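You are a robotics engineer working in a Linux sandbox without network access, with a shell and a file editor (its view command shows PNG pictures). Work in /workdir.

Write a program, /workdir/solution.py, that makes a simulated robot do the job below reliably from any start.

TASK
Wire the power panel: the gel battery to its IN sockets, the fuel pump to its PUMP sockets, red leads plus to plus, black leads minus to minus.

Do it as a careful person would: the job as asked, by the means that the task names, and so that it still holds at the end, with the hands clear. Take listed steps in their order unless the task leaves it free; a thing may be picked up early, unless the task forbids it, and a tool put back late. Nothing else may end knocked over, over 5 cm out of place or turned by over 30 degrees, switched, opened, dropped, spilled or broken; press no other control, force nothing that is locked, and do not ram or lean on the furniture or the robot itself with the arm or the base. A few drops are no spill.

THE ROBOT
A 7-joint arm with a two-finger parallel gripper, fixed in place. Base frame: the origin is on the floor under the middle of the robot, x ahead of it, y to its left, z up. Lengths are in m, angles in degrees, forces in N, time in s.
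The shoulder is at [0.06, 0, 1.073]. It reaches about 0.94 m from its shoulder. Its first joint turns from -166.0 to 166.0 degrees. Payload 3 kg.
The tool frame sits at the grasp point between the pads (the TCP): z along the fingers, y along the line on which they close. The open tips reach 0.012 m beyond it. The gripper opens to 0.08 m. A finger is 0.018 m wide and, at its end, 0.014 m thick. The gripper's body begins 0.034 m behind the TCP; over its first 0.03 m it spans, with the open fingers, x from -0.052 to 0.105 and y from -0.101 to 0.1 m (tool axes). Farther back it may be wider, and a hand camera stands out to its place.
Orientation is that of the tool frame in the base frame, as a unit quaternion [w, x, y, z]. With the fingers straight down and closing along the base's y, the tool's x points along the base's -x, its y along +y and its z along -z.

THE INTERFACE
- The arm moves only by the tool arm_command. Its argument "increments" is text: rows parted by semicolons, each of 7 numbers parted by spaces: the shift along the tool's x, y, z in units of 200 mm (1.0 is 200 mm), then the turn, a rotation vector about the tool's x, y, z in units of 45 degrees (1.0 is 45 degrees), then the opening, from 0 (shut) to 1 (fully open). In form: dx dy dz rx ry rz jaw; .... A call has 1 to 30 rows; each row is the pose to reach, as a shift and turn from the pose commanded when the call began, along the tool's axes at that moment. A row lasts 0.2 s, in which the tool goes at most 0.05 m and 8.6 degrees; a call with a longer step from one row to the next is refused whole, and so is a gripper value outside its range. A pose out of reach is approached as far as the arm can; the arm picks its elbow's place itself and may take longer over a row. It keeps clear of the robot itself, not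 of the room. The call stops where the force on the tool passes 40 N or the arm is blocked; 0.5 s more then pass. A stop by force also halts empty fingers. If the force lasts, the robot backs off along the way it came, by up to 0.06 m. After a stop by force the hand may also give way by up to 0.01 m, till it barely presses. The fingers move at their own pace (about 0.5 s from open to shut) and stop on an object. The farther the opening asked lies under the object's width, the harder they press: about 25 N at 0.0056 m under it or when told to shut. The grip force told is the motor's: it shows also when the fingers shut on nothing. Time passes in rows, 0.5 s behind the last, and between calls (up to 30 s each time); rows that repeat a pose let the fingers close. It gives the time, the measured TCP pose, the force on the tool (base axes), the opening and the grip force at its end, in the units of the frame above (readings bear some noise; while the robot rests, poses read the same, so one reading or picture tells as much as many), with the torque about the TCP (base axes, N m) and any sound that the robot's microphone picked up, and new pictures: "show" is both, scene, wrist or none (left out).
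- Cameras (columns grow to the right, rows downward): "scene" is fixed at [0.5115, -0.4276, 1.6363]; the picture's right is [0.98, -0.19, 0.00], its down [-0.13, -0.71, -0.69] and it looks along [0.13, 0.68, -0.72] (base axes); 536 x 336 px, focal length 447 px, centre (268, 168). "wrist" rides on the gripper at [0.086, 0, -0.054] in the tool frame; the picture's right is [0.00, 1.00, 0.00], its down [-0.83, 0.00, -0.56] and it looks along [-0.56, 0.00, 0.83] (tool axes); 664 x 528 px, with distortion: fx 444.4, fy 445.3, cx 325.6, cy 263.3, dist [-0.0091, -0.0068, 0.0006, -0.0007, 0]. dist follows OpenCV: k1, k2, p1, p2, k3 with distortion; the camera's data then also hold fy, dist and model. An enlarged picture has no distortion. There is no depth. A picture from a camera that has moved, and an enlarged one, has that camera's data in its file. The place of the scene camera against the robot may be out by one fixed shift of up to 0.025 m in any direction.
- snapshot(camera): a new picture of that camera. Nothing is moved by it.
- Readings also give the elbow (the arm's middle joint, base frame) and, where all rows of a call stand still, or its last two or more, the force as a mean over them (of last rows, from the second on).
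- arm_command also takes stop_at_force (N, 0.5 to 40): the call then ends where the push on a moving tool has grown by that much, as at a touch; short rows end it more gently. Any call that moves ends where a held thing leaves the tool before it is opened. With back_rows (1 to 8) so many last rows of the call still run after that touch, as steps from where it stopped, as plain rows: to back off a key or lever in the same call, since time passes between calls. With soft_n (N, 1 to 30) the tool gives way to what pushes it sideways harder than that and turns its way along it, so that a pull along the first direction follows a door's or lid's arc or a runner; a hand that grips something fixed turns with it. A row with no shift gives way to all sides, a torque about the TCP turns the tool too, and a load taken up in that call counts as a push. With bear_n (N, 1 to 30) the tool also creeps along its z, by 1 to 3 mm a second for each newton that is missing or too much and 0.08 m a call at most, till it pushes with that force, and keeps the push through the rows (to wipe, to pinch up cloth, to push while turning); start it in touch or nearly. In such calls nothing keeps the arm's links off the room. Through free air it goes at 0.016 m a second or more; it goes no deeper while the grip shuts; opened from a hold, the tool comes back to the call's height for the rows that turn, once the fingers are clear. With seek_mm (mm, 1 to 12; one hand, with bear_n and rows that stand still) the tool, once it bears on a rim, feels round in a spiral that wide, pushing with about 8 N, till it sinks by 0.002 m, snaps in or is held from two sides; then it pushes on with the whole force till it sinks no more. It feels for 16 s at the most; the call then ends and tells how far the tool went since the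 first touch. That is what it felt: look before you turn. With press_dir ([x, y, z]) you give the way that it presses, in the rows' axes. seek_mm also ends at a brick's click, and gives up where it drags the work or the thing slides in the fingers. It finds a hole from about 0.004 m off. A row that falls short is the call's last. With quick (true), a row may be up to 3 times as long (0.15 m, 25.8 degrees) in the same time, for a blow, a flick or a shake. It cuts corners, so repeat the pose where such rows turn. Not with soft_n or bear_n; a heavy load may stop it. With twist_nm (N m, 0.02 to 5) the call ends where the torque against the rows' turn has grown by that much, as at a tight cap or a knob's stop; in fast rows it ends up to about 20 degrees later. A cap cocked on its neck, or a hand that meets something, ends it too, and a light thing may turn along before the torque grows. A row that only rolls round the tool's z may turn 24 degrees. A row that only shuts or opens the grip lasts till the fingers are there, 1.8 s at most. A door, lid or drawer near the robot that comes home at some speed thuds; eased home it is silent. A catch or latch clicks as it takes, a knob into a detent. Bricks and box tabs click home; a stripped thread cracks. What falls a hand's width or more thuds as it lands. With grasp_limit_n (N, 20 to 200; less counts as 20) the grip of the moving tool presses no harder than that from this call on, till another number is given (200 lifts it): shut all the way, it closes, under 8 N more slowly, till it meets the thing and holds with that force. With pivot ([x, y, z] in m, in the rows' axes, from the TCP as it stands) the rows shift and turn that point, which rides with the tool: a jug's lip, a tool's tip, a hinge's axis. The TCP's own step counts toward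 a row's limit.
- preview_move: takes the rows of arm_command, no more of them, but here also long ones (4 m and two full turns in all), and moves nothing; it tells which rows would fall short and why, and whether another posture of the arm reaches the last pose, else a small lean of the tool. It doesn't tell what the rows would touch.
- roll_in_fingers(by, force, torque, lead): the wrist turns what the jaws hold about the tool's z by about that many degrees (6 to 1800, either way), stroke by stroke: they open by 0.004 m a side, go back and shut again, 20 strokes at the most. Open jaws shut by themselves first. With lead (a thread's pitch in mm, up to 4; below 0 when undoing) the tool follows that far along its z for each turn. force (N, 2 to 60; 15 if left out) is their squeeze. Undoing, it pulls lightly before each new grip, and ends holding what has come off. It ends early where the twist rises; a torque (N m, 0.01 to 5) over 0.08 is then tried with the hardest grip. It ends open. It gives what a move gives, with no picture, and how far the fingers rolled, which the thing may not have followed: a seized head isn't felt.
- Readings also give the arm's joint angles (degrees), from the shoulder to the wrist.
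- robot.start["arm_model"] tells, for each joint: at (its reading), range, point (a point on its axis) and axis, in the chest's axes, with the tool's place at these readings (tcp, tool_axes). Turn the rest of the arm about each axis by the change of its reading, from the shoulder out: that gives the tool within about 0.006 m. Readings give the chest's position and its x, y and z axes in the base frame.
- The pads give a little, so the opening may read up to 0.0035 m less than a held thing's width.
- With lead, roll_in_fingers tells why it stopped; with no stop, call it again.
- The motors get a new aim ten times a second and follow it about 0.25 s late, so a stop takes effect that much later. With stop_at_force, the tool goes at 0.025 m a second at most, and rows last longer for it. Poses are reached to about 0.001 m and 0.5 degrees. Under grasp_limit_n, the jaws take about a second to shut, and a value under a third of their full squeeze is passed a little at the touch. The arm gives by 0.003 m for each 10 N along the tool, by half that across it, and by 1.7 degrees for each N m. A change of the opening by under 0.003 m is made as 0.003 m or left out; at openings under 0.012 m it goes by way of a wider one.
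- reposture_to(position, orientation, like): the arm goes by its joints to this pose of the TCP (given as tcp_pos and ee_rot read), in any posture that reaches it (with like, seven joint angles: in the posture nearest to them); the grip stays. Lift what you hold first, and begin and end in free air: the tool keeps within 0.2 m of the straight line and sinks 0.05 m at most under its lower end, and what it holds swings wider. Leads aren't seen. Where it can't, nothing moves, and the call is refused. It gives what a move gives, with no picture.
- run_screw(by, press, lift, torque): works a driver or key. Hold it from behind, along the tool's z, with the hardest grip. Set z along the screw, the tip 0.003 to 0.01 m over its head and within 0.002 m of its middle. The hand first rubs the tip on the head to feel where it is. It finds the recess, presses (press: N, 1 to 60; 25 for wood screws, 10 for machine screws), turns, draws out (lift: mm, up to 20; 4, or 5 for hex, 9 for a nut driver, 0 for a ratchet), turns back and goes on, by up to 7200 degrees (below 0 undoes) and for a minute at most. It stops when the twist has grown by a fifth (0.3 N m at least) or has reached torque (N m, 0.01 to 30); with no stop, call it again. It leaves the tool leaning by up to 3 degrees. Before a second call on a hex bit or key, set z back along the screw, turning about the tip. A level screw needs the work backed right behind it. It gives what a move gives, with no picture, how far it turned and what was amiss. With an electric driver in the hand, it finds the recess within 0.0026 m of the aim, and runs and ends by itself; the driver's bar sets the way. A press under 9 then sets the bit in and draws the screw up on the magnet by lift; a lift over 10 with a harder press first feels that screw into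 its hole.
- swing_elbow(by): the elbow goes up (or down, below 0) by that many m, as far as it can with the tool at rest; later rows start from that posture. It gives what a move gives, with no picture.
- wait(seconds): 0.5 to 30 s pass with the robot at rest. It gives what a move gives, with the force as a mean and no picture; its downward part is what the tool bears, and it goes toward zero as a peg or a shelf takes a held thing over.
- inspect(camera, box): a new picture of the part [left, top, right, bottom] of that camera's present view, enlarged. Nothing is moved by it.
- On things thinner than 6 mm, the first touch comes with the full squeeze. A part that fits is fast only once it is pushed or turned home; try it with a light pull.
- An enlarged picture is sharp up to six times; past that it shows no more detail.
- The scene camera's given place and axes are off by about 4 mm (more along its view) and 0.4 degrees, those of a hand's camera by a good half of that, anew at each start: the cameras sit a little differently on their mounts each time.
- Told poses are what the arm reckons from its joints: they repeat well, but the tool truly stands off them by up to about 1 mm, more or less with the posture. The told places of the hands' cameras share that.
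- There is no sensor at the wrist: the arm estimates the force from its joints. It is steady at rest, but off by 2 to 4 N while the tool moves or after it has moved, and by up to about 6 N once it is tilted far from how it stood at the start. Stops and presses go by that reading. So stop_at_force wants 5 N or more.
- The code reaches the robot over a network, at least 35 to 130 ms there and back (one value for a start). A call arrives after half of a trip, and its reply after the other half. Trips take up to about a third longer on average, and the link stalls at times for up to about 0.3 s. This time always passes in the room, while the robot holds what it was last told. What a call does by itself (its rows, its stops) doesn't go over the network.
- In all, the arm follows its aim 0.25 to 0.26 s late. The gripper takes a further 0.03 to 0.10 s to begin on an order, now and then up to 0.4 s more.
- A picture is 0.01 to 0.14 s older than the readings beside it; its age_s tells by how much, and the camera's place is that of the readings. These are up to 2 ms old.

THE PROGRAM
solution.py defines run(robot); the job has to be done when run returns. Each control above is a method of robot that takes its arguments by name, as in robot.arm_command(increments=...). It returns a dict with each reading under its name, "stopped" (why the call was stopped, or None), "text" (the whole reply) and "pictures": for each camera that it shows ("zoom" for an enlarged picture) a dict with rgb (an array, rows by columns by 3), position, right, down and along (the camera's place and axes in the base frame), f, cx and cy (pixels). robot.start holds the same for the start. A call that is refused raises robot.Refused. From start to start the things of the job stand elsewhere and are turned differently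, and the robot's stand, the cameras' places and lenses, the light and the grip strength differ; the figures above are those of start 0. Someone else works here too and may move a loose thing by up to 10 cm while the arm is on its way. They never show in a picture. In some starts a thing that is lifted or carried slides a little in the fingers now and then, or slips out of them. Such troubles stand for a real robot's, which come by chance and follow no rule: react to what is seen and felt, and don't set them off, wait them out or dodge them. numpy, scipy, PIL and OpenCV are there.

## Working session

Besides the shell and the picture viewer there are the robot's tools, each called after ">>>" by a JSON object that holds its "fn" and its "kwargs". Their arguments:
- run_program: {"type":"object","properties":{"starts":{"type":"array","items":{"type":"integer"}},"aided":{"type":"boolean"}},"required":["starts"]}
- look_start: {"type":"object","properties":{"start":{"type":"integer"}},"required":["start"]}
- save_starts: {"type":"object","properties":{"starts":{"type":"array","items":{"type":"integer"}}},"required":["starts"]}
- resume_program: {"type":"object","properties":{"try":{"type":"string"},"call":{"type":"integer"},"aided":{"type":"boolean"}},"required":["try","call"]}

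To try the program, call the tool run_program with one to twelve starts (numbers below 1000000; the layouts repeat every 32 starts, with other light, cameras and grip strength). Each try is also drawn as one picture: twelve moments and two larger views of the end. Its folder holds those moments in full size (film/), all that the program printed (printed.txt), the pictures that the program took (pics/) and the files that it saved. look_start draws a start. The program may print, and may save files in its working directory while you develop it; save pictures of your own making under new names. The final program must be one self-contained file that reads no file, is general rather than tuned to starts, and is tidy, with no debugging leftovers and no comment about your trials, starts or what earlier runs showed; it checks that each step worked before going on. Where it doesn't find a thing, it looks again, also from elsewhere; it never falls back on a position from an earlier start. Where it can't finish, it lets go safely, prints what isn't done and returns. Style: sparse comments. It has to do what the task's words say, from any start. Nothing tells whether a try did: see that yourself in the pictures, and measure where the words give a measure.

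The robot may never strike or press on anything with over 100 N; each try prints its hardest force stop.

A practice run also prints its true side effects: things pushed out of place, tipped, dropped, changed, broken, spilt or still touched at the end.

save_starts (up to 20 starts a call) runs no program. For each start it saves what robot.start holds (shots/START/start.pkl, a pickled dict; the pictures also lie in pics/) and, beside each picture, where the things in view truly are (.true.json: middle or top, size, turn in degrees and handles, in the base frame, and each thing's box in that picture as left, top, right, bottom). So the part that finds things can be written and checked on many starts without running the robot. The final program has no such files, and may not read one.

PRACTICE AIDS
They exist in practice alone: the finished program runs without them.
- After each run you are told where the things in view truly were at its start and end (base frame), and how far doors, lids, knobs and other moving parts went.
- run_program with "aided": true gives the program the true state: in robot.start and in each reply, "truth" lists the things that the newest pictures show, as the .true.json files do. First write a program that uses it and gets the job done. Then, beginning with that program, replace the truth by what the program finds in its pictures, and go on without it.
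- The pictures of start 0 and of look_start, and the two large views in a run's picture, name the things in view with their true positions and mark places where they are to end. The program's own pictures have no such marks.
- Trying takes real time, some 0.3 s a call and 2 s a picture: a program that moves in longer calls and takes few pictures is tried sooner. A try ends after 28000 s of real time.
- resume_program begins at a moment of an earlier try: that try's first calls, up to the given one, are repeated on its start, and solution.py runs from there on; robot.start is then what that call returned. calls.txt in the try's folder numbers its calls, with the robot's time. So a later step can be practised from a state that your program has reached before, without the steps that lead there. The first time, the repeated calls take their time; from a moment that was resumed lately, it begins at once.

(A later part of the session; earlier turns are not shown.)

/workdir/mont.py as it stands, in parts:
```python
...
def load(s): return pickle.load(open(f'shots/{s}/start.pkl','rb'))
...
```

```bash
cd /workdir; cat > base0.py <<'E'
import numpy as np, cv2, pickle
from scipy.spatial.transform import Rotation as Rot
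np.set_printoptions(precision=4, suppress=True, linewidth=200)
UP=np.array([0,0,1.])
def unit(v):
    v=np.asarray(v,float); return v/np.linalg.norm(v)
def tool_axes(yaw, tilt, cam_front=False):
    f=np.array([np.cos(yaw),np.sin(yaw),0]); t=np.radians(tilt)
    z=f*np.sin(t)-UP*np.cos(t); x=-f*np.cos(t)-UP*np.sin(t)
    if cam_front: x=-x
    return np.column_stack([x,np.cross(z,x),z])
class Arm:
    def __init__(s,robot):
        s.robot=robot; s.jaw=min(1,robot.start['opening']/0.08); s.take(robot.start); s.n=0
    def take(s,r):
        s.r=r; s.p=np.array(r['tcp_pos'],float); w,x,y,z=r['ee_rot']; s.R=Rot.from_quat([x,y,z,w]).as_matrix(); return r
    def row(s,p,R,jaw):
        d=s.R.T@(p-s.p)/0.2; w=Rot.from_matrix(s.R.T@R).as_rotvec()/np.radians(45)
        return ' '.join(f'{v:.5f}' for v in [*d,*w,jaw])
    def move(s,p=None,R=None,jaw=None,step=0.04,turn=7.5,hold=0,**kw):
        p=s.p if p is None else np.asarray(p,float); R=s.R if R is None else R
        if jaw is not None: s.jaw=jaw
        while True:
            w=Rot.from_matrix(s.R.T@R).as_rotvec()
            n=max(1,int(np.ceil(max(np.linalg.norm(p-s.p)/step,np.degrees(np.linalg.norm(w))/turn))))
            m=min(n,30-hold)
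            rows=[s.row(s.p+(p-s.p)*i/n,s.R@Rot.from_rotvec(w*i/n).as_matrix(),s.jaw) for i in range(1,m+1)]
            rows+=[rows[-1]]*hold
            r=s.take(s.robot.arm_command(increments='; '.join(rows),**kw))
            if m==n or r['stopped']: return r
    def snap(s,name,cam='wrist',box=None):
        r=s.robot.snapshot(camera=cam) if box is None else s.robot.inspect(camera=cam,box=[int(b) for b in box])
        pic=r['pictures'][cam if box is None else 'zoom']
        pickle.dump(dict(pic=pic,p=s.p,R=s.R,truth=r.get('truth'),opening=s.r['opening']),open(f'{name}.pkl','wb'))
        return pic
E
cat > e1.py <<'E'
def run(robot):
    a=Arm(robot)
    print(robot.start.get('truth'))
    yaw=np.radians(45); f=np.array([np.cos(yaw),np.sin(yaw),0]); u=np.array([f[1],-f[0],0])
    c=np.array([0.66,0.33,0.82])
    r=a.move(c-0.2*f+0.25*UP,tool_axes(yaw,15)); print(r['text'])
    a.snap('o0')
    for i,du in enumerate([-0.22,-0.11,0,0.11,0.22]):
        r=a.move(c-0.10*f+0.12*UP+du*u,tool_axes(yaw,25),hold=1); print(a.p,r['stopped'],r['joint angles'],r['contact_force'])
        a.snap(f'o{i+1}')
    r=a.move(c-0.12*f+0.08*UP,tool_axes(yaw,0),hold=1)
    a.snap('o6')
    p=a.snap('z0',box=[200,100,400,260]); print({k:v if k!='rgb' else v.shape for k,v in p.items()})
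    r=robot.snapshot(camera='scene'); print(r['text'], r.keys())
E
cat base0.py e1.py > solution.py
```

```text
(no output)
```

>>> {"fn": "run_program", "kwargs": {"starts": [0], "aided": true}}

```text
start 0: the program ran to its end; ended at 13 s after 16 calls; force stops 0; side effects: none; picture: runs/004_start0/film.png
truly, at the start (base frame, m): red plug middle [0.369, 0.465, 0.826], turned -63.0 degrees; red plug middle [0.425, 0.355, 0.826], turned -63.0 degrees; black lead middle [0.492, 0.216, 0.824]; black plug middle [0.497, 0.315, 0.826], turned -42.0 degrees; black plug middle [0.59, 0.232, 0.826], turned -42.0 degrees; red lead middle [0.573, 0.175, 0.822]; red plug middle [0.586, 0.273, 0.826], turned -46.0 degrees; red plug middle [0.672, 0.183, 0.826], turned -46.0 degrees; black lead middle [0.747, -0.057, 0.822]; black plug middle [0.755, 0.042, 0.826], turned -43.0 degrees; black plug middle [0.845, -0.043, 0.826], turned -43.0 degrees
truly, at the end (base frame, m): red lead middle [0.328, 0.375, 0.822]; red plug middle [0.369, 0.465, 0.826], turned -63.0 degrees; red plug middle [0.425, 0.355, 0.826], turned -63.0 degrees; black lead middle [0.492, 0.216, 0.824]; black plug middle [0.497, 0.315, 0.826], turned -42.0 degrees; black plug middle [0.59, 0.232, 0.826], turned -42.0 degrees; red lead middle [0.573, 0.175, 0.822]; red plug middle [0.586, 0.273, 0.826], turned -46.0 degrees; red plug middle [0.672, 0.183, 0.826], turned -46.0 degrees; black lead middle [0.747, -0.057, 0.822]; black plug middle [0.755, 0.042, 0.826], turned -43.0 degrees; black plug middle [0.845, -0.043, 0.826], turned -43.0 degrees; nitro engine middle [0.663, 0.612, 0.865], turned -65.0 degrees; shop rag middle [0.975, 0.245, 0.823], its own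 corners [[0.832, 0.24, 0.823], [0.975, 0.104, 0.823], [1.112, 0.247, 0.824], [0.97, 0.383, 0.823]], 100% lying open; bench scale middle [0.916, 0.471, 0.829], turned -45.0 degrees; steel parts dish middle [0.813, 0.587, 0.832], turned -45.0 degrees
.478, 0.293, 0.826], [0.434, 0.254, 0.822], [0.532, 0.164, 0.825]], 'top_z': 0.827}, {'name': 'black plug', 'centre': [0.497, 0.315, 0.826], 'size': [0.012, 0.012, 0.042], 'yaw': -42.0, 'tilt': 90, 'foot_top_z': [0.82, 0.832]}, {'name': 'black plug', 'centre': [0.59, 0.232, 0.826], 'size': [0.012, 0.012, 0.042], 'yaw': -42.0, 'tilt': 88, 'foot_top_z': [0.82, 0.833]}, {'name': 'red lead', 'centre': [0.573, 0.175, 0.822], 'corners': [[0.565, 0.253, 0.826], [0.518, 0.213, 0.822], [0.609, 0.118, 0.822], [0.651, 0.163, 0.826]], 'top_z': 0.826}, {'name': 'red plug', 'centre': [0.586, 0.273, 0.826], 'size': [0.012, 0.012, 0.042], 'yaw': -46.0, 'tilt': 90, 'foot_top_z': [0.82, 0.832]}, {'name': 'red plug', 'centre': [0.672, 0.183, 0.826], 'size': [0.012, 0.012, 0.042], 'yaw': -46.0, 'tilt': 90, 'foot_top_z': [0.82, 0.832]}, {'name': 'black lead', 'centre': [0.747, -0.057, 0.822], 'corners': [[0.826, -0.064, 0.826], [0.735, 0.02, 0.826], [0.691, -0.018, 0.822], [0.786, -0.11, 0.822]], 'top_z': 0.826}, {'name': 'black plug', 'centre': [0.755, 0.042, 0.826], 'size': [0.012, 0.012, 0.042], 'yaw': -43.0, 'tilt': 90, 'foot_top_z': [0.82, 0.832]}, {'name': 'black plug', 'centre': [0.845, -0.043, 0.826], 'size': [0.012, 0.012, 0.042], 'yaw': -43.0, 'tilt': 90, 'foot_top_z': [0.82, 0.832]}]
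time: 2.0
tcp_pos: [0.5193, 0.1884, 1.0704]
ee_rot: [0.118, -0.38, 0.916, 0.049]
contact_force: [-1.3, -0.3, -0.6]
moment: [-0.03, -0.04, -0.17]
opening: 0.0801
grip_force: 0.1
joint angles: [17.0, -14.7, 3.9, 139.0, 10.3, 42.7, -31.0]
elbow: [0.0579, 0.005, 1.4002]
joints allow a turn about the tool's z of: [160.0, -230.0]
chest position: [0.0, 0.0001, 1.073]
chest axes: [[1.0, 0.0, -0.0001], [0.0, 1.0, 0.0], [0.0001, 0.0, 1.0]]
[0.4342 0.4155 0.9401] None [30.6, 7.7, 15.0, 140.8, -18.6, 6.9, 18.1] [0.6, -0.8, -0.3]
[0.5114 0.3373 0.9401] None [10.1, 8.8, 26.3, 140.7, 3.1, 6.3, -12.6] [-0.9, 0.3, -0.1]
[0.5892 0.2587 0.9399] None [-4.1, 13.0, 30.2, 134.3, 11.2, 11.4, -31.4] [-0.2, 0.6, -1.5]
[0.6671 0.1813 0.9399] None [-12.3, 19.7, 28.8, 124.0, 11.5, 17.6, -42.0] [-1.6, 1.5, -0.7]
[0.7449 0.1033 0.9401] None [-17.0, 28.7, 25.9, 109.5, 9.3, 25.2, -48.7] [-1.2, 1.0, 0.9]
{'position': array([0.5129, 0.1847, 0.9538]), 'right': array([-0.7072,  0.707 ,  0.0002]), 'down': array([0.5843, 0.5843, 0.5633]), 'along': array([ 0.3982,  0.3984, -0.8263]), 'f': 1453.1, 'cx': 415.7, 'cy': 534.3, 'age_s': 0.115, 'rgb': (524, 664, 3)}
taken dict_keys(['stopped', 'text', 'taken', 'truth', 'pictures'])
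```

```bash
cd /workdir; ls runs/004_start0 runs/004_start0/pics runs/004_start0/film; cat runs/004_start0/calls.txt | cut -c1-150 | head -20; python3 -c "
import pickle,numpy as np
from PIL import Image
L=lambda n:pickle.load(open(f'runs/004_start0/{n}.pkl','rb'))['pic']['rgb']
ims=[L(n)[::-1,::-1] for n in ['o0','o1','o3','o5']]
Image.fromarray(np.vstack([np.hstack(ims[:2]),np.hstack(ims[2:])])).save('v/a.png')
"
```

```text
runs/004_start0:
calls.txt
film
film.png
o0.pkl
o1.pkl
o2.pkl
o3.pkl
o4.pkl
o5.pkl
o6.pkl
pics
printed.txt
solution.py
z0.pkl

runs/004_start0/film:
00_0s.png
01_0s.png
02_6s.png
03_6s.png
04_6s.png
05_13s.png
06_13s.png
07_13s.png
08_13s.png
09_13s.png
10_13s.png
11_13s.png

runs/004_start0/pics:
000_scene.json
000_scene.png
000_wrist.json
000_wrist.png
002_wrist.json
002_wrist.png
004_wrist.json
004_wrist.png
007_wrist.json
007_wrist.png
009_wrist.json
009_wrist.png
011_wrist.json
011_wrist.png
013_wrist.json
013_wrist.png
016_wrist.json
016_wrist.png
017_zoom.json
017_zoom.png
018_scene.json
018_scene.png
1 2.0 s arm_command
2 2.1 s snapshot
3 4.3 s arm_command
4 4.3 s snapshot
5 5.8 s arm_command
6 5.8 s snapshot
7 7.2 s arm_command
8 7.3 s snapshot
9 8.7 s arm_command
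10 8.8 s snapshot
11 10.4 s arm_command
12 10.5 s snapshot
13 12.5 s arm_command
14 12.6 s snapshot
15 12.7 s inspect
16 12.8 s snapshot
```

View /workdir/v/a.png

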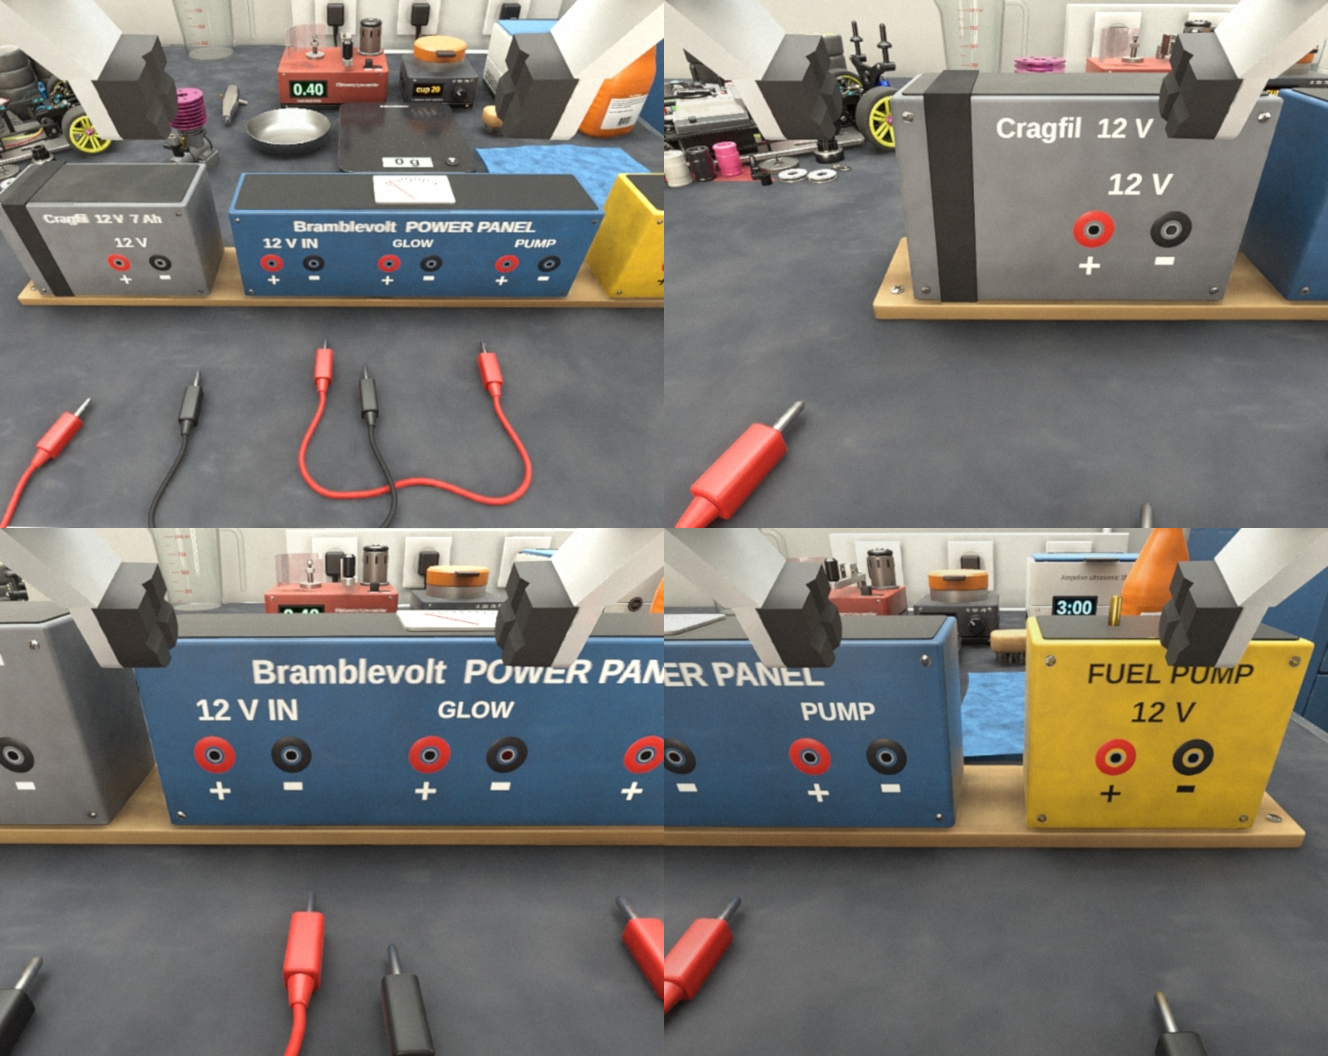

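```bash
cd /workdir; cat > cam0.py <<'E'
import numpy as np, cv2, pickle
np.set_printoptions(precision=4, suppress=True, linewidth=200)
class Cam:
    def __init__(s,pic):
        s.rgb=pic['rgb']; s.c=np.array(pic['position'],float)
        M=np.array([pic['right'],pic['down'],pic['along']],float); U,_,V=np.linalg.svd(M); s.M=U@V
        s.K=np.array([[pic['f'],0,pic['cx']],[0,pic.get('fy',pic['f']),pic['cy']],[0,0,1.]]); s.d=np.array(pic.get('dist',np.zeros(5)),float)
    def px(s,P):
        P=np.asarray(P,float); q=(P-s.c)@s.M.T; x=q[...,0]/q[...,2]; y=q[...,1]/q[...,2]; r2=x*x+y*y
        k1,k2,p1,p2,k3=s.d; g=1+r2*(k1+r2*(k2+r2*k3))
        xd=x*g+2*p1*x*y+p2*(r2+2*x*x); yd=y*g+p1*(r2+2*y*y)+2*p2*x*y
        return np.stack([xd*s.K[0,0]+s.K[0,2],yd*s.K[1,1]+s.K[1,2]],-1)
    def ray(s,uv):
        n=cv2.undistortPoints(np.array(uv,float).reshape(-1,1,2),s.K,s.d).reshape(-1,2)
        d=np.c_[n,np.ones(len(n))]@s.M; d/=np.linalg.norm(d,axis=1)[:,None]; return d.reshape(np.shape(uv)[:-1]+(3,))
    def plane(s,uv,p0,n):
        d=s.ray(uv); return s.c+d*(((p0-s.c)@n)/(d@n))[...,None]
def tri(obs):
    A=np.zeros((3,3)); b=np.zeros(3)
    for c,uv in obs:
        d=c.ray(uv); Q=np.eye(3)-np.outer(d,d); A+=Q; b+=Q@c.c
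    return np.linalg.solve(A,b)
E
python3 - <<'E'
from cam0 import *
from PIL import Image
C=[Cam(pickle.load(open(f'runs/004_start0/o{i}.pkl','rb'))['pic']) for i in range(6)]
f=np.array([1,1,0])/2**.5; u=np.array([1,-1,0])/2**.5
pts=[]
for i,c in enumerate(C):
    im=c.rgb.astype(int); m=((im[...,0]>1.8*im[...,1])&(im[...,0]>120)).astype(np.uint8)
    cs,h=cv2.findContours(m,cv2.RETR_CCOMP,cv2.CHAIN_APPROX_NONE)
    for k,ct in enumerate(cs):
        if h[0][k][3]<0 and h[0][k][2]>=0 and len(ct)>30:
            e=cv2.fitEllipse(ct)
            if e[1][0]/e[1][1]>0.6 and abs(cv2.contourArea(ct)/(np.pi/4*e[1][0]*e[1][1])-1)<0.05:
                P=c.plane(np.array(e[0]),np.array([0,0,0.87]),np.array([0,0,1.]))
                pts.append((i,e[0],P@u,e[1]))
for p in pts: print(p)
groups={}
for i,uv,s,_ in pts: groups.setdefault(int(round(s/0.03)),[]).append((C[i],uv))
pts.sort(key=lambda p:p[2]); G=[[pts[0]]]
for p in pts[1:]:
    if p[2]-G[-1][-1][2]<0.04: G[-1].append(p)
    else: G.append([p])
S=[]
for g in G:
    if len(g)>1:
        P=tri([(C[i],uv) for i,uv,_,_ in g]); S.append(P); print(P,P@u,P@f,[C[i].px(P)-uv for i,uv,_,_ in g])
S=np.array(S); np.save('S0.npy',S)
E
python3 - <<'E'
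import pickle,numpy as np,cv2
from PIL import Image
ims=[]
for s,b in [(5,(120,0,330,180)),(13,(170,0,330,150)),(15,(260,0,440,160)),(6,(120,0,260,150))]:
    im=pickle.load(open(f'/workdir/shots/{s}/start.pkl','rb'))['pictures']['scene']['rgb'][b[1]:b[3],b[0]:b[2]]
    k=450/im.shape[0]; ims.append(cv2.resize(im,None,fx=k,fy=k,interpolation=cv2.INTER_CUBIC)[:450])
Image.fromarray(np.hstack(ims)).save('/workdir/v/a.png')
E
```

```text
(0, (544.44189453125, 264.6963806152344), np.float64(0.0592848704866531), (14.19923210144043, 22.665048599243164))
(0, (391.6517639160156, 264.29705810546875), np.float64(0.18101255237887592), (15.924397468566895, 21.570032119750977))
(0, (274.36260986328125, 264.05340576171875), np.float64(0.2737558427456774), (16.140562057495117, 21.591266632080078))
(0, (156.40621948242188, 263.8250427246094), np.float64(0.36687858903392145), (15.346067428588867, 23.057233810424805))
(1, (233.55047607421875, 298.0652770996094), np.float64(0.0521118909877862), (34.77394104003906, 41.38243103027344))
(2, (198.7366943359375, 297.7534484863281), np.float64(0.17641132137401927), (34.82720947265625, 41.89884567260742))
(2, (482.01715087890625, 296.8627014160156), np.float64(0.056988553485067685), (33.04129409790039, 42.03642654418945))
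(3, (448.7516174316406, 300.62445068359375), np.float64(0.181003525952824), (34.24205780029297, 41.295963287353516))
(3, (233.83187866210938, 300.8115234375), np.float64(0.2716263766184292), (35.18672180175781, 41.04151916503906))
(3, (18.588844299316406, 300.5436706542969), np.float64(0.36247379035995264), (31.35140609741211, 44.481502532958984))
(4, (481.8551940917969, 300.363525390625), np.float64(0.27656490894733093), (33.32434844970703, 42.137081146240234))
(4, (266.7583312988281, 300.41229248046875), np.float64(0.3673120708696803), (35.219974517822266, 40.85868453979492))
(5, (517.3789672851562, 298.7229919433594), np.float64(0.37248167772711266), (32.87273406982422, 43.03176498413086))
(5, (211.746826171875, 298.2947998046875), np.float64(0.5014844908967168), (34.49323654174805, 41.30659866333008))
[0.5155 0.4387 0.8654] 0.0542976335988321 0.6747312833331056 [array([-0.5468, -1.1942]), array([-1.4584, -1.0723]), array([1.2256, 1.1427])]
[0.6026 0.3492 0.8663] 0.17915771261961153 0.673026085392745 [array([-1.3964, -1.0858]), array([-0.6853, -0.7941]), array([1.0747, 1.0158])]
[0.669  0.2817 0.8667] 0.2739011387530803 0.6722569200709076 [array([-1.9799, -0.7581]), array([0.6808, 1.0507]), array([ 0.7239, -1.0809])]
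[0.7367 0.2151 0.8662] 0.3688237944189701 0.6729685041762441 [array([-1.7068, -0.4993]), array([0.9758, 1.5581]), array([-1.1687, -1.0114]), array([ 0.8822, -1.1112])]
```

View /workdir/v/a.png

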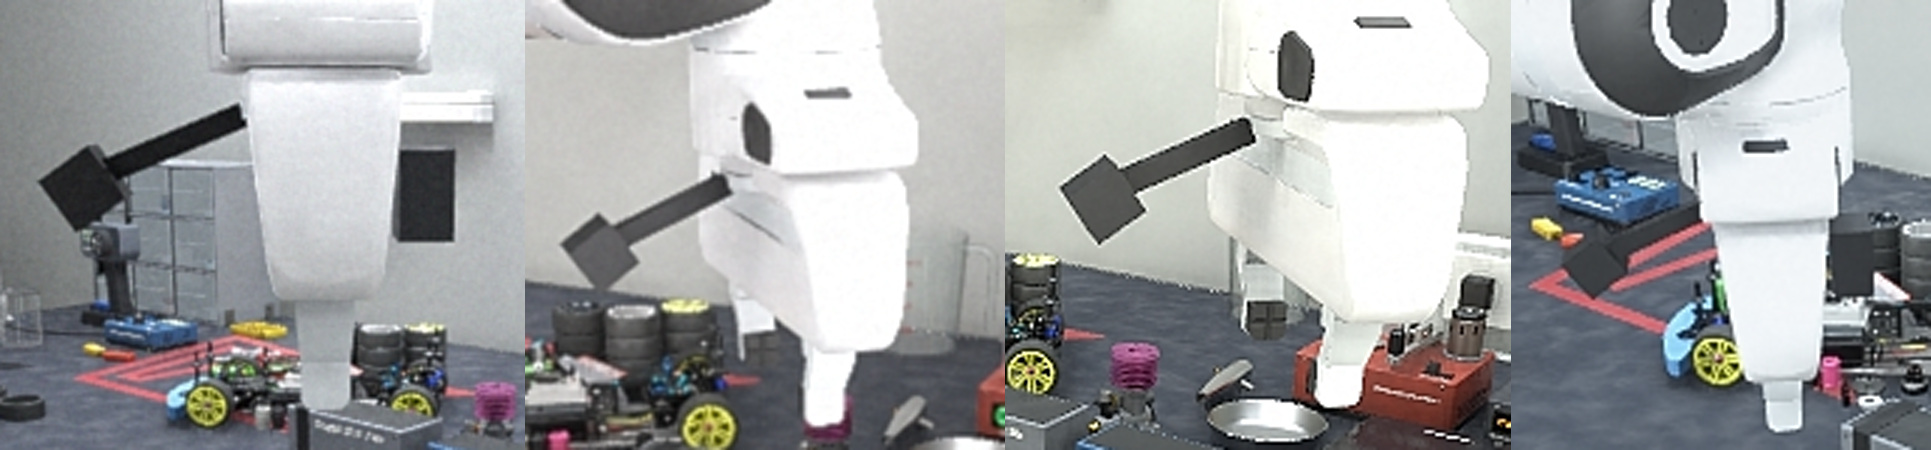

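```bash
cd /workdir; python3 - <<'E'
from cam0 import *
from PIL import Image
C=[Cam(pickle.load(open(f'runs/004_start0/o{i}.pkl','rb'))['pic']) for i in range(6)]
S=np.load('S0.npy'); u=S[3]-S[0]; u[2]=0; u/=np.linalg.norm(u); o=S[2].copy(); o[2]=0.82
def rect(c,o,a,b,ra,rb,res):
    A,B=np.meshgrid(np.arange(*ra,res),np.arange(rb[1],rb[0],-res)); uv=c.px(o+A[...,None]*a+B[...,None]*b).astype(np.float32)
    im=cv2.remap(c.rgb,uv[...,0],uv[...,1],cv2.INTER_CUBIC)
    for t in np.arange(np.ceil(ra[0]*100)/100,ra[1],0.01):
        x=int(round((t-ra[0])/res)); big=round(t*100)%5==0; cv2.line(im,(x,0),(x,14 if big else 6),(0,255,0),1)
        if big: cv2.putText(im,f'{t*1000:.0f}',(x-10,28),0,0.4,(0,255,0),1)
    for t in np.arange(np.ceil(rb[0]*100)/100,rb[1],0.01):
        y=int(round((rb[1]-t)/res)); cv2.line(im,(0,y),(10,y),(0,255,0),1); cv2.putText(im,f'{t*1000:.0f}',(12,y+4),0,0.35,(0,255,0),1)
    return im
Z=np.array([0,0,1.])
ims=[rect(C[1],o,u,Z,(-0.33,-0.12),(0,0.13),0.0004),rect(C[3],o,u,Z,(-0.13,0.10),(0,0.13),0.0004),rect(C[5],o,u,Z,(0.08,0.33),(0,0.13),0.0004)]
top=np.hstack(ims)
d=pickle.load(open('shots/5/start.pkl','rb')); c=Cam(d['pictures']['scene'])
h=rect(c,np.array(d['tcp_pos']),np.array([1.,0,0]),Z,(-0.12,0.08),(-0.03,0.13),0.0004)
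f=np.cross(Z,u)
t=rect(C[3],o+0.006*Z,u,f,(-0.06,0.06),(-0.15,0.01),0.0002)[::1]
t=rect(C[3],o+0.006*Z,u,f,(-0.06,0.06),(-0.13,-0.05),0.0002)
t2=rect(C[0],o+0.003*Z,u,f,(-0.24,0.12),(-0.23,0.01),0.0006)
bot=np.hstack([h[:400],t[:400],t2[:400]]); W=max(top.shape[1],bot.shape[1])
pad=lambda a:np.pad(a,((0,0),(0,W-a.shape[1]),(0,0)))
Image.fromarray(np.vstack([pad(top),pad(bot)])).save('v/a.png')
E
```

```text
(no output)
```

View /workdir/v/a.png

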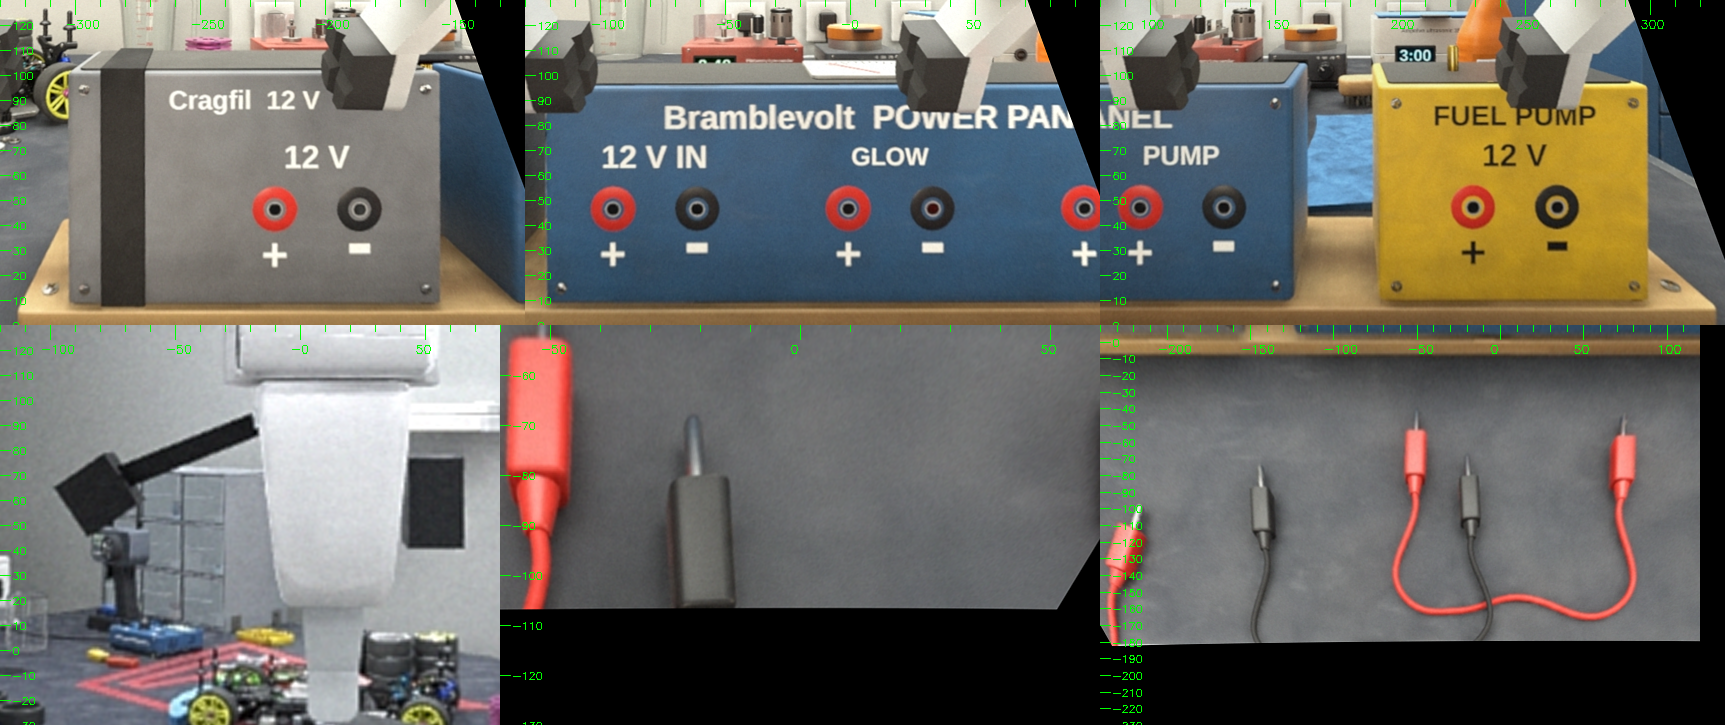

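```bash
cd /workdir; cat > e2.py <<'E'
def run(robot):
    a=Arm(robot)
    S0=np.array([0.669,0.2817,0.8665]); u=unit([0.7367-0.5155,0.2151-0.4387,0]); f=np.cross(UP,u); yaw=np.arctan2(f[1],f[0])
    TILT=22
    def rep(n,r): print(n,f'{r["time"]:.1f}','p',(a.p-S0)@np.array([u,f,UP]).T*1000,'F',np.array(r['contact_force'])@np.array([u,f,UP]).T,'M',r['moment'],'open',r['opening'],r['grip_force'],r['stopped'], [l for l in r['text'].split('\n') if not any(l.startswith(k) for k in ['time','tcp','ee_','contact','moment','opening','grip_','joint','elbow','chest'])])
    def plugs():
        T=robot.snapshot(camera='scene')['truth']
        for t in T:
            if 'plug' in t['name']: print('   ',t['name'],(np.array(t['centre'])-S0)@np.array([u,f,UP]).T*1000,t['yaw'],t['tilt'])
        return T
    k=0
    for guess,du,mode in [((0.425,0.355),-0.095,0),((0.369,0.465),-0.220,1)]:
        a.move(S0-0.2*f+0.2*UP-0.1*u,tool_axes(yaw,TILT),jaw=0.35)
        T=robot.snapshot(camera='wrist')['truth']+robot.snapshot(camera='scene')['truth']
        t=min([t for t in T if t['name']=='red plug' and t['centre'][2]<0.85],key=lambda t:np.hypot(*(np.array(t['centre'][:2])-guess)))
        print(t)
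        py=np.radians(t['yaw']+90); d=np.array([np.cos(py),np.sin(py),0])
        g=np.array(t['centre'])+0.003*d-0.017*d; g[2]=0.82+0.0165
        R=tool_axes(py,TILT)
        rep('above',a.move(g+0.05*UP,R,hold=1)); a.snap(f'a{k}')
        rep('down',a.move(g,R,step=0.015,hold=1)); a.snap(f'b{k}')
        rep('shut',a.move(jaw=0,hold=3)); a.snap(f'c{k}')
        rep('lift',a.move(g+0.06*UP,R,step=0.02))
        goal=S0+du*u-0.017*f+0.0105*UP; R=tool_axes(yaw,TILT)
        rep('pre',a.move(goal-0.035*f,R,step=0.02,hold=1)); a.snap(f'd{k}'); plugs()
        rep('pre2',a.move(goal-0.021*f,R,step=0.02,hold=1)); a.snap(f'e{k}')
        if mode==0:
            for s in np.arange(-0.019,0.008,0.002):
                r=a.move(goal+s*f,R,hold=1); rep(f'in {s:.3f}',r)
                if -np.array(r['contact_force'])@f>24: break
        else:
            row=a.row(a.p,a.R,0)
            r=a.take(robot.arm_command(increments='; '.join([row]*3),bear_n=20,seek_mm=5,press_dir=list(a.R.T@f))); rep('seek',r)
        a.snap(f'f{k}'); plugs()
        rep('open',a.move(jaw=0.26,hold=2)); a.snap(f'g{k}')
        rep('up',a.move(a.p+0.05*UP-0.03*f,hold=1)); a.snap(f'h{k}'); plugs()
        k+=1
E
cat base0.py e2.py > solution.py
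```

```text
(no output)
```

>>> {"fn": "run_program", "kwargs": {"starts": [0], "aided": true}}

```text
start 0: the program ran to its end; ended at 62 s after 54 calls; force stops 2, the hardest at 40 N; side effects: none; picture: runs/005_start0/film.png
truly, at the start (base frame, m): red plug middle [0.369, 0.465, 0.826], turned -63.0 degrees; red plug middle [0.425, 0.355, 0.826], turned -63.0 degrees; black lead middle [0.492, 0.216, 0.824]; black plug middle [0.497, 0.315, 0.826], turned -42.0 degrees; black plug middle [0.59, 0.232, 0.826], turned -42.0 degrees; red lead middle [0.573, 0.175, 0.822]; red plug middle [0.586, 0.273, 0.826], turned -46.0 degrees; red plug middle [0.672, 0.183, 0.826], turned -46.0 degrees; black lead middle [0.747, -0.057, 0.822]; black plug middle [0.755, 0.042, 0.826], turned -43.0 degrees; black plug middle [0.845, -0.043, 0.826], turned -43.0 degrees
truly, at the end (base frame, m): red lead middle [0.48, 0.333, 0.839]; red plug middle [0.392, 0.44, 0.826], turned 24.0 degrees; red plug middle [0.596, 0.344, 0.868], turned -45.0 degrees; black lead middle [0.492, 0.216, 0.824]; black plug middle [0.497, 0.315, 0.826], turned -42.0 degrees; black plug middle [0.59, 0.232, 0.826], turned -42.0 degrees; red lead middle [0.573, 0.175, 0.822]; red plug middle [0.586, 0.273, 0.826], turned -46.0 degrees; red plug middle [0.672, 0.183, 0.826], turned -46.0 degrees; black lead middle [0.747, -0.057, 0.822]; black plug middle [0.755, 0.042, 0.826], turned -43.0 degrees; black plug middle [0.845, -0.043, 0.826], turned -43.0 degrees; nitro engine middle [0.663, 0.612, 0.865], turned -65.0 degrees; clutch shoe middle [0.51, 0.717, 0.822], turned -6.0 degrees; clutch shoe middle [0.492, 0.737, 0.822], turned -9.0 degrees; pinion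 gear middle [0.47, 0.738, 0.824], turned -45.0 degrees
 [-0.0665 -0.7782  0.8   ] M [0.19, -0.03, 0.01] open 0.0 18.2 None ['mean force: [-0.65, -0.55, 0.81]', 'stops so far: 2, the hardest at 40 N']
lift 35.1 p [-294.0261  -90.4711   30.    ] F [ 0.2905 -1.4127 -2.1   ] M [0.17, -0.03, 0.0] open 0.0 18.3 None ['stops so far: 2, the hardest at 40 N']
pre 38.0 p [-219.9878  -51.7459   10.6   ] F [-0.5596 -1.1344  0.3   ] M [-0.2, -0.04, -0.09] open 0.0 18.5 None ['stops so far: 2, the hardest at 40 N']
    red plug [-307.3462  -85.5931  -40.5   ] 24.0 90
    red plug [-95.6293  -8.0821   1.5   ] -45.0 91
    black plug [-144.6377  -98.8576  -40.5   ] -42.0 90
    black plug [-20.2269 -91.1151 -40.5   ] -42.0 88
    red plug [-52.1874 -65.1242 -40.5   ] -46.0 90
    red plug [ 72.2768 -67.2811 -40.5   ] -46.0 90
    black plug [ 230.8877 -107.4381  -40.5   ] -43.0 90
    black plug [ 354.6105 -103.2349  -40.5   ] -43.0 90
pre2 39.2 p [-219.9937  -37.5328   11.    ] F [-0.6238 -2.3369 -0.2   ] M [-0.12, -0.28, -0.11] open 0.0 18.2 None ['stops so far: 2, the hardest at 40 N']
seek 58.5 p [-219.9706  -15.6121   10.3   ] F [ -8.7765 -11.5734  -1.9   ] M [0.05, 0.05, -0.02] open 0.0 17.9 None ['mean force: [-11.19, -1.74, -1.56]', 'the tool went since the first touch: [-0.0001, 0.0002, 0.0002]', 'stops so far: 2, the hardest at 40 N']
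    red plug [-307.3462  -85.5931  -40.5   ] 24.0 90
    red plug [-95.6293  -8.0821   1.5   ] -45.0 91
    black plug [-144.6377  -98.8576  -40.5   ] -42.0 90
    black plug [-20.2269 -91.1151 -40.5   ] -42.0 88
    red plug [-52.1874 -65.1242 -40.5   ] -46.0 90
    red plug [ 72.2768 -67.2811 -40.5   ] -46.0 90
    black plug [ 230.8877 -107.4381  -40.5   ] -43.0 90
    black plug [ 354.6105 -103.2349  -40.5   ] -43.0 90
open 60.6 p [-219.7581  -15.6816   10.6   ] F [-0.6314 -0.9227 -0.3   ] M [-0.14, 0.03, -0.08] open 0.0209 0.1 None ['mean force: [-1.28, -0.41, -0.28]', 'stops so far: 2, the hardest at 40 N']
up 61.9 p [-214.9409  -43.5161   61.6   ] F [-0.4265  0.422  -1.    ] M [-0.11, -0.03, -0.11] open 0.0209 0.1 None ['stops so far: 2, the hardest at 40 N']
    red plug [-307.3462  -85.5931  -40.5   ] 24.0 90
    red plug [-95.6293  -8.0821   1.5   ] -45.0 91
    black plug [-144.6377  -98.8576  -40.5   ] -42.0 90
    black plug [-20.2269 -91.1151 -40.5   ] -42.0 88
    red plug [-52.1874 -65.1242 -40.5   ] -46.0 90
    red plug [ 72.2768 -67.2811 -40.5   ] -46.0 90
    black plug [ 230.8877 -107.4381  -40.5   ] -43.0 90
    black plug [ 354.6105 -103.2349  -40.5   ] -43.0 90
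```

```bash
cd /workdir; cat runs/005_start0/printed.txt | grep -v '^    ' | cut -c1-200 | sed 's/stops so far//' | head -32; grep -A3 -m2 -E '^(in 0.00|up|pre )' runs/005_start0/printed.txt | grep red; cat > sheet.py <<'E'
import pickle,numpy as np,sys,cv2
from PIL import Image
d=sys.argv[1]; cols=int(sys.argv[2]); k=float(sys.argv[3]); ims=[]
for n in sys.argv[4:]:
    im=np.ascontiguousarray(pickle.load(open(f'{d}/{n}.pkl','rb'))['pic']['rgb'][::-1,::-1])
    im=cv2.resize(im,(int(664*k),int(528*k)),interpolation=cv2.INTER_AREA); cv2.putText(im,n,(3,18),0,0.6,(0,255,0),2); ims.append(im)
while len(ims)%cols: ims.append(ims[0]*0)
Image.fromarray(np.vstack([np.hstack(ims[i:i+cols]) for i in range(0,len(ims),cols)])).save('v/a.png')
E
python3 sheet.py runs/005_start0 3 0.8 a0 b0 c0 d0 f0 h0
```

```text
{'name': 'red plug', 'centre': [0.425, 0.355, 0.826], 'size': [0.012, 0.012, 0.042], 'yaw': -63.0, 'tilt': 90, 'foot_top_z': [0.82, 0.832]}
above 4.6 p [-228.1687 -134.3813   19.8   ] F [-0.0734  0.4946 -0.7   ] M [0.0, 0.21, -0.17] open 0.0284 0.1 None []
down 6.2 p [-227.879  -135.6525  -30.3   ] F [-0.9846 -0.9953  0.3   ] M [-0.12, -0.1, 0.09] open 0.0284 0.0 None []
shut 8.2 p [-227.7376 -135.6518  -30.2   ] F [-1.1268 -0.8546  0.6   ] M [-0.15, -0.07, 0.09] open 0.0112 24.8 None ['mean force: [-1.39, 0.25, 0.54]']
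lift 9.7 p [-227.6657 -135.8635   29.7   ] F [ 0.0703  0.0711 -2.2   ] M [-0.02, -0.04, -0.06] open 0.0112 25.2 None []
pre 12.2 p [-95.684 -50.368  10.9  ] F [-0.4953  0.068  -1.6   ] M [-0.09, 0.03, -0.13] open 0.0112 25.0 None []
pre2 13.4 p [-94.7589 -38.3421   9.6   ] F [-0.1414 -0.0008 -0.7   ] M [-0.11, 0.01, -0.09] open 0.0112 25.1 None []
in -0.019 14.5 p [-95.1946 -36.2231  10.7   ] F [ 0.2935 -1.9783 -0.6   ] M [-0.03, -0.12, -0.05] open 0.0112 24.6 None []
in -0.017 15.5 p [-94.9233 -34.1002  10.9   ] F [ 0.2293 -3.1808  0.1   ] M [-0.04, -0.12, -0.08] open 0.0112 24.9 None []
in -0.015 16.5 p [-95.4239 -33.0423  10.9   ] F [-0.247  -6.6482  0.9   ] M [-0.02, -0.06, -0.19] open 0.0112 25.2 None []
in -0.013 17.5 p [-95.4438 -29.3654  10.2   ] F [-1.6734 -4.3932  0.5   ] M [-0.01, -0.26, 0.04] open 0.0112 25.1 None []
in -0.011 18.5 p [-95.1632 -28.9396  10.5   ] F [-3.3559 -7.0893 -0.4   ] M [-0.1, -0.33, -0.03] open 0.0112 24.9 None []
in -0.009 19.5 p [-94.888  -27.5239  10.8   ] F [ -2.7704 -10.7631  -0.2   ] M [-0.21, -0.09, -0.03] open 0.0112 25.2 None []
in -0.007 20.5 p [-94.8238 -26.3214  10.5   ] F [ -3.2865 -19.9584   2.9   ] M [-0.18, 0.07, 0.11] open 0.0112 24.9 None []
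in -0.005 21.5 p [-94.7053 -22.0781  10.5   ] F [ -2.6489 -20.1671   3.7   ] M [-0.19, 0.01, -0.12] open 0.0112 24.8 None ['heard: snap']
in -0.003 22.5 p [-94.7053 -22.0781  10.3   ] F [ -4.3904 -25.0556   4.1   ] M [-0.2, -0.01, 0.0] open 0.0112 24.7 None []
open 24.7 p [-94.7045 -22.2195  10.3   ] F [-1.5533 -0.4327 -0.4   ] M [-0.14, -0.2, -0.04] open 0.0213 0.1 None ['mean force: [-1.49, 0.76, -0.33]']
up 26.0 p [-94.4418 -44.7044  59.5   ] F [-0.8478 -0.146   0.    ] M [-0.18, 0.08, -0.12] open 0.0213 0.1 None []
{'name': 'red plug', 'centre': [0.392, 0.44, 0.826], 'size': [0.012, 0.012, 0.042], 'yaw': 24.0, 'tilt': 90, 'foot_top_z': [0.82, 0.832]}
above 31.4 p [-293.3213  -90.043    21.2   ] F [-1.4035 -1.9875  0.3   ] M [0.03, -0.27, -0.05] open 0.0284 0.2 stopped in row 11: the force on the tool passed its limit at 40 N (the readings are from
down 32.5 p [-292.9681  -89.9704   18.1   ] F [-0.6314 -0.9227  0.4   ] M [0.18, -0.05, -0.01] open 0.0284 0.0 stopped in row 2: the force on the tool passed its limit at 40 N (the readings are from a
shut 34.2 p [-293.1096  -89.9712   18.1   ] F [-0.0665 -0.7782  0.8   ] M [0.19, -0.03, 0.01] open 0.0 18.2 None ['mean force: [-0.65, -0.55, 0.81]', ': 2, the hardest at 40 N']
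lift 35.1 p [-294.0261  -90.4711   30.    ] F [ 0.2905 -1.4127 -2.1   ] M [0.17, -0.03, 0.0] open 0.0 18.3 None [': 2, the hardest at 40 N']
pre 38.0 p [-219.9878  -51.7459   10.6   ] F [-0.5596 -1.1344  0.3   ] M [-0.2, -0.04, -0.09] open 0.0 18.5 None [': 2, the hardest at 40 N']
pre2 39.2 p [-219.9937  -37.5328   11.    ] F [-0.6238 -2.3369 -0.2   ] M [-0.12, -0.28, -0.11] open 0.0 18.2 None [': 2, the hardest at 40 N']
seek 58.5 p [-219.9706  -15.6121   10.3   ] F [ -8.7765 -11.5734  -1.9   ] M [0.05, 0.05, -0.02] open 0.0 17.9 None ['mean force: [-11.19, -1.74, -1.56]', 'the tool went since the first touch: [-0.000
open 60.6 p [-219.7581  -15.6816   10.6   ] F [-0.6314 -0.9227 -0.3   ] M [-0.14, 0.03, -0.08] open 0.0209 0.1 None ['mean force: [-1.28, -0.41, -0.28]', ': 2, the hardest at 40 N']
up 61.9 p [-214.9409  -43.5161   61.6   ] F [-0.4265  0.422  -1.    ] M [-0.11, -0.03, -0.11] open 0.0209 0.1 None [': 2, the hardest at 40 N']
    red plug [-96.8909 -36.3736   0.5   ] -45.0 91
    red plug [-95.6293  -8.0821   1.5   ] -45.0 91
```

View /workdir/v/a.png

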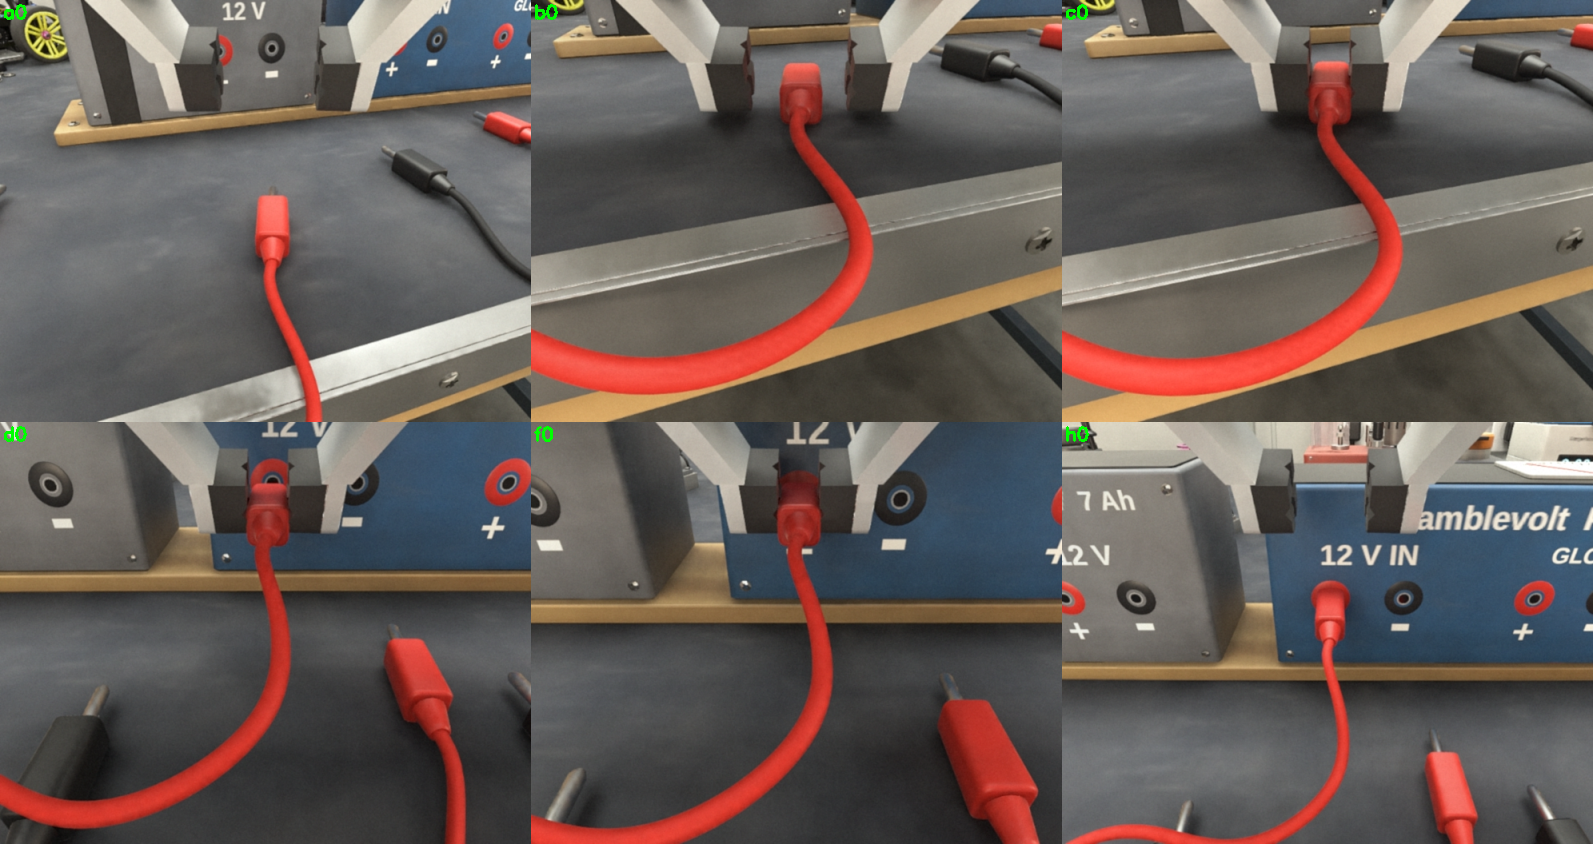

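```bash
cd /workdir; python3 -c "
from PIL import Image; import glob
print(Image.open('runs/005_start0/film.png').size, [ (f[-10:],Image.open(f).size) for f in sorted(glob.glob('runs/005_start0/film/*'))])"
```

```text
(1280, 1000) [('/00_0s.png', (640, 400)), ('/01_2s.png', (640, 400)), ('02_12s.png', (640, 400)), ('03_17s.png', (640, 400)), ('04_23s.png', (640, 400)), ('05_23s.png', (640, 400)), ('06_29s.png', (640, 400)), ('07_34s.png', (640, 400)), ('08_38s.png', (640, 400)), ('09_59s.png', (640, 400)), ('10_62s.png', (640, 400)), ('11_62s.png', (640, 400))]
```

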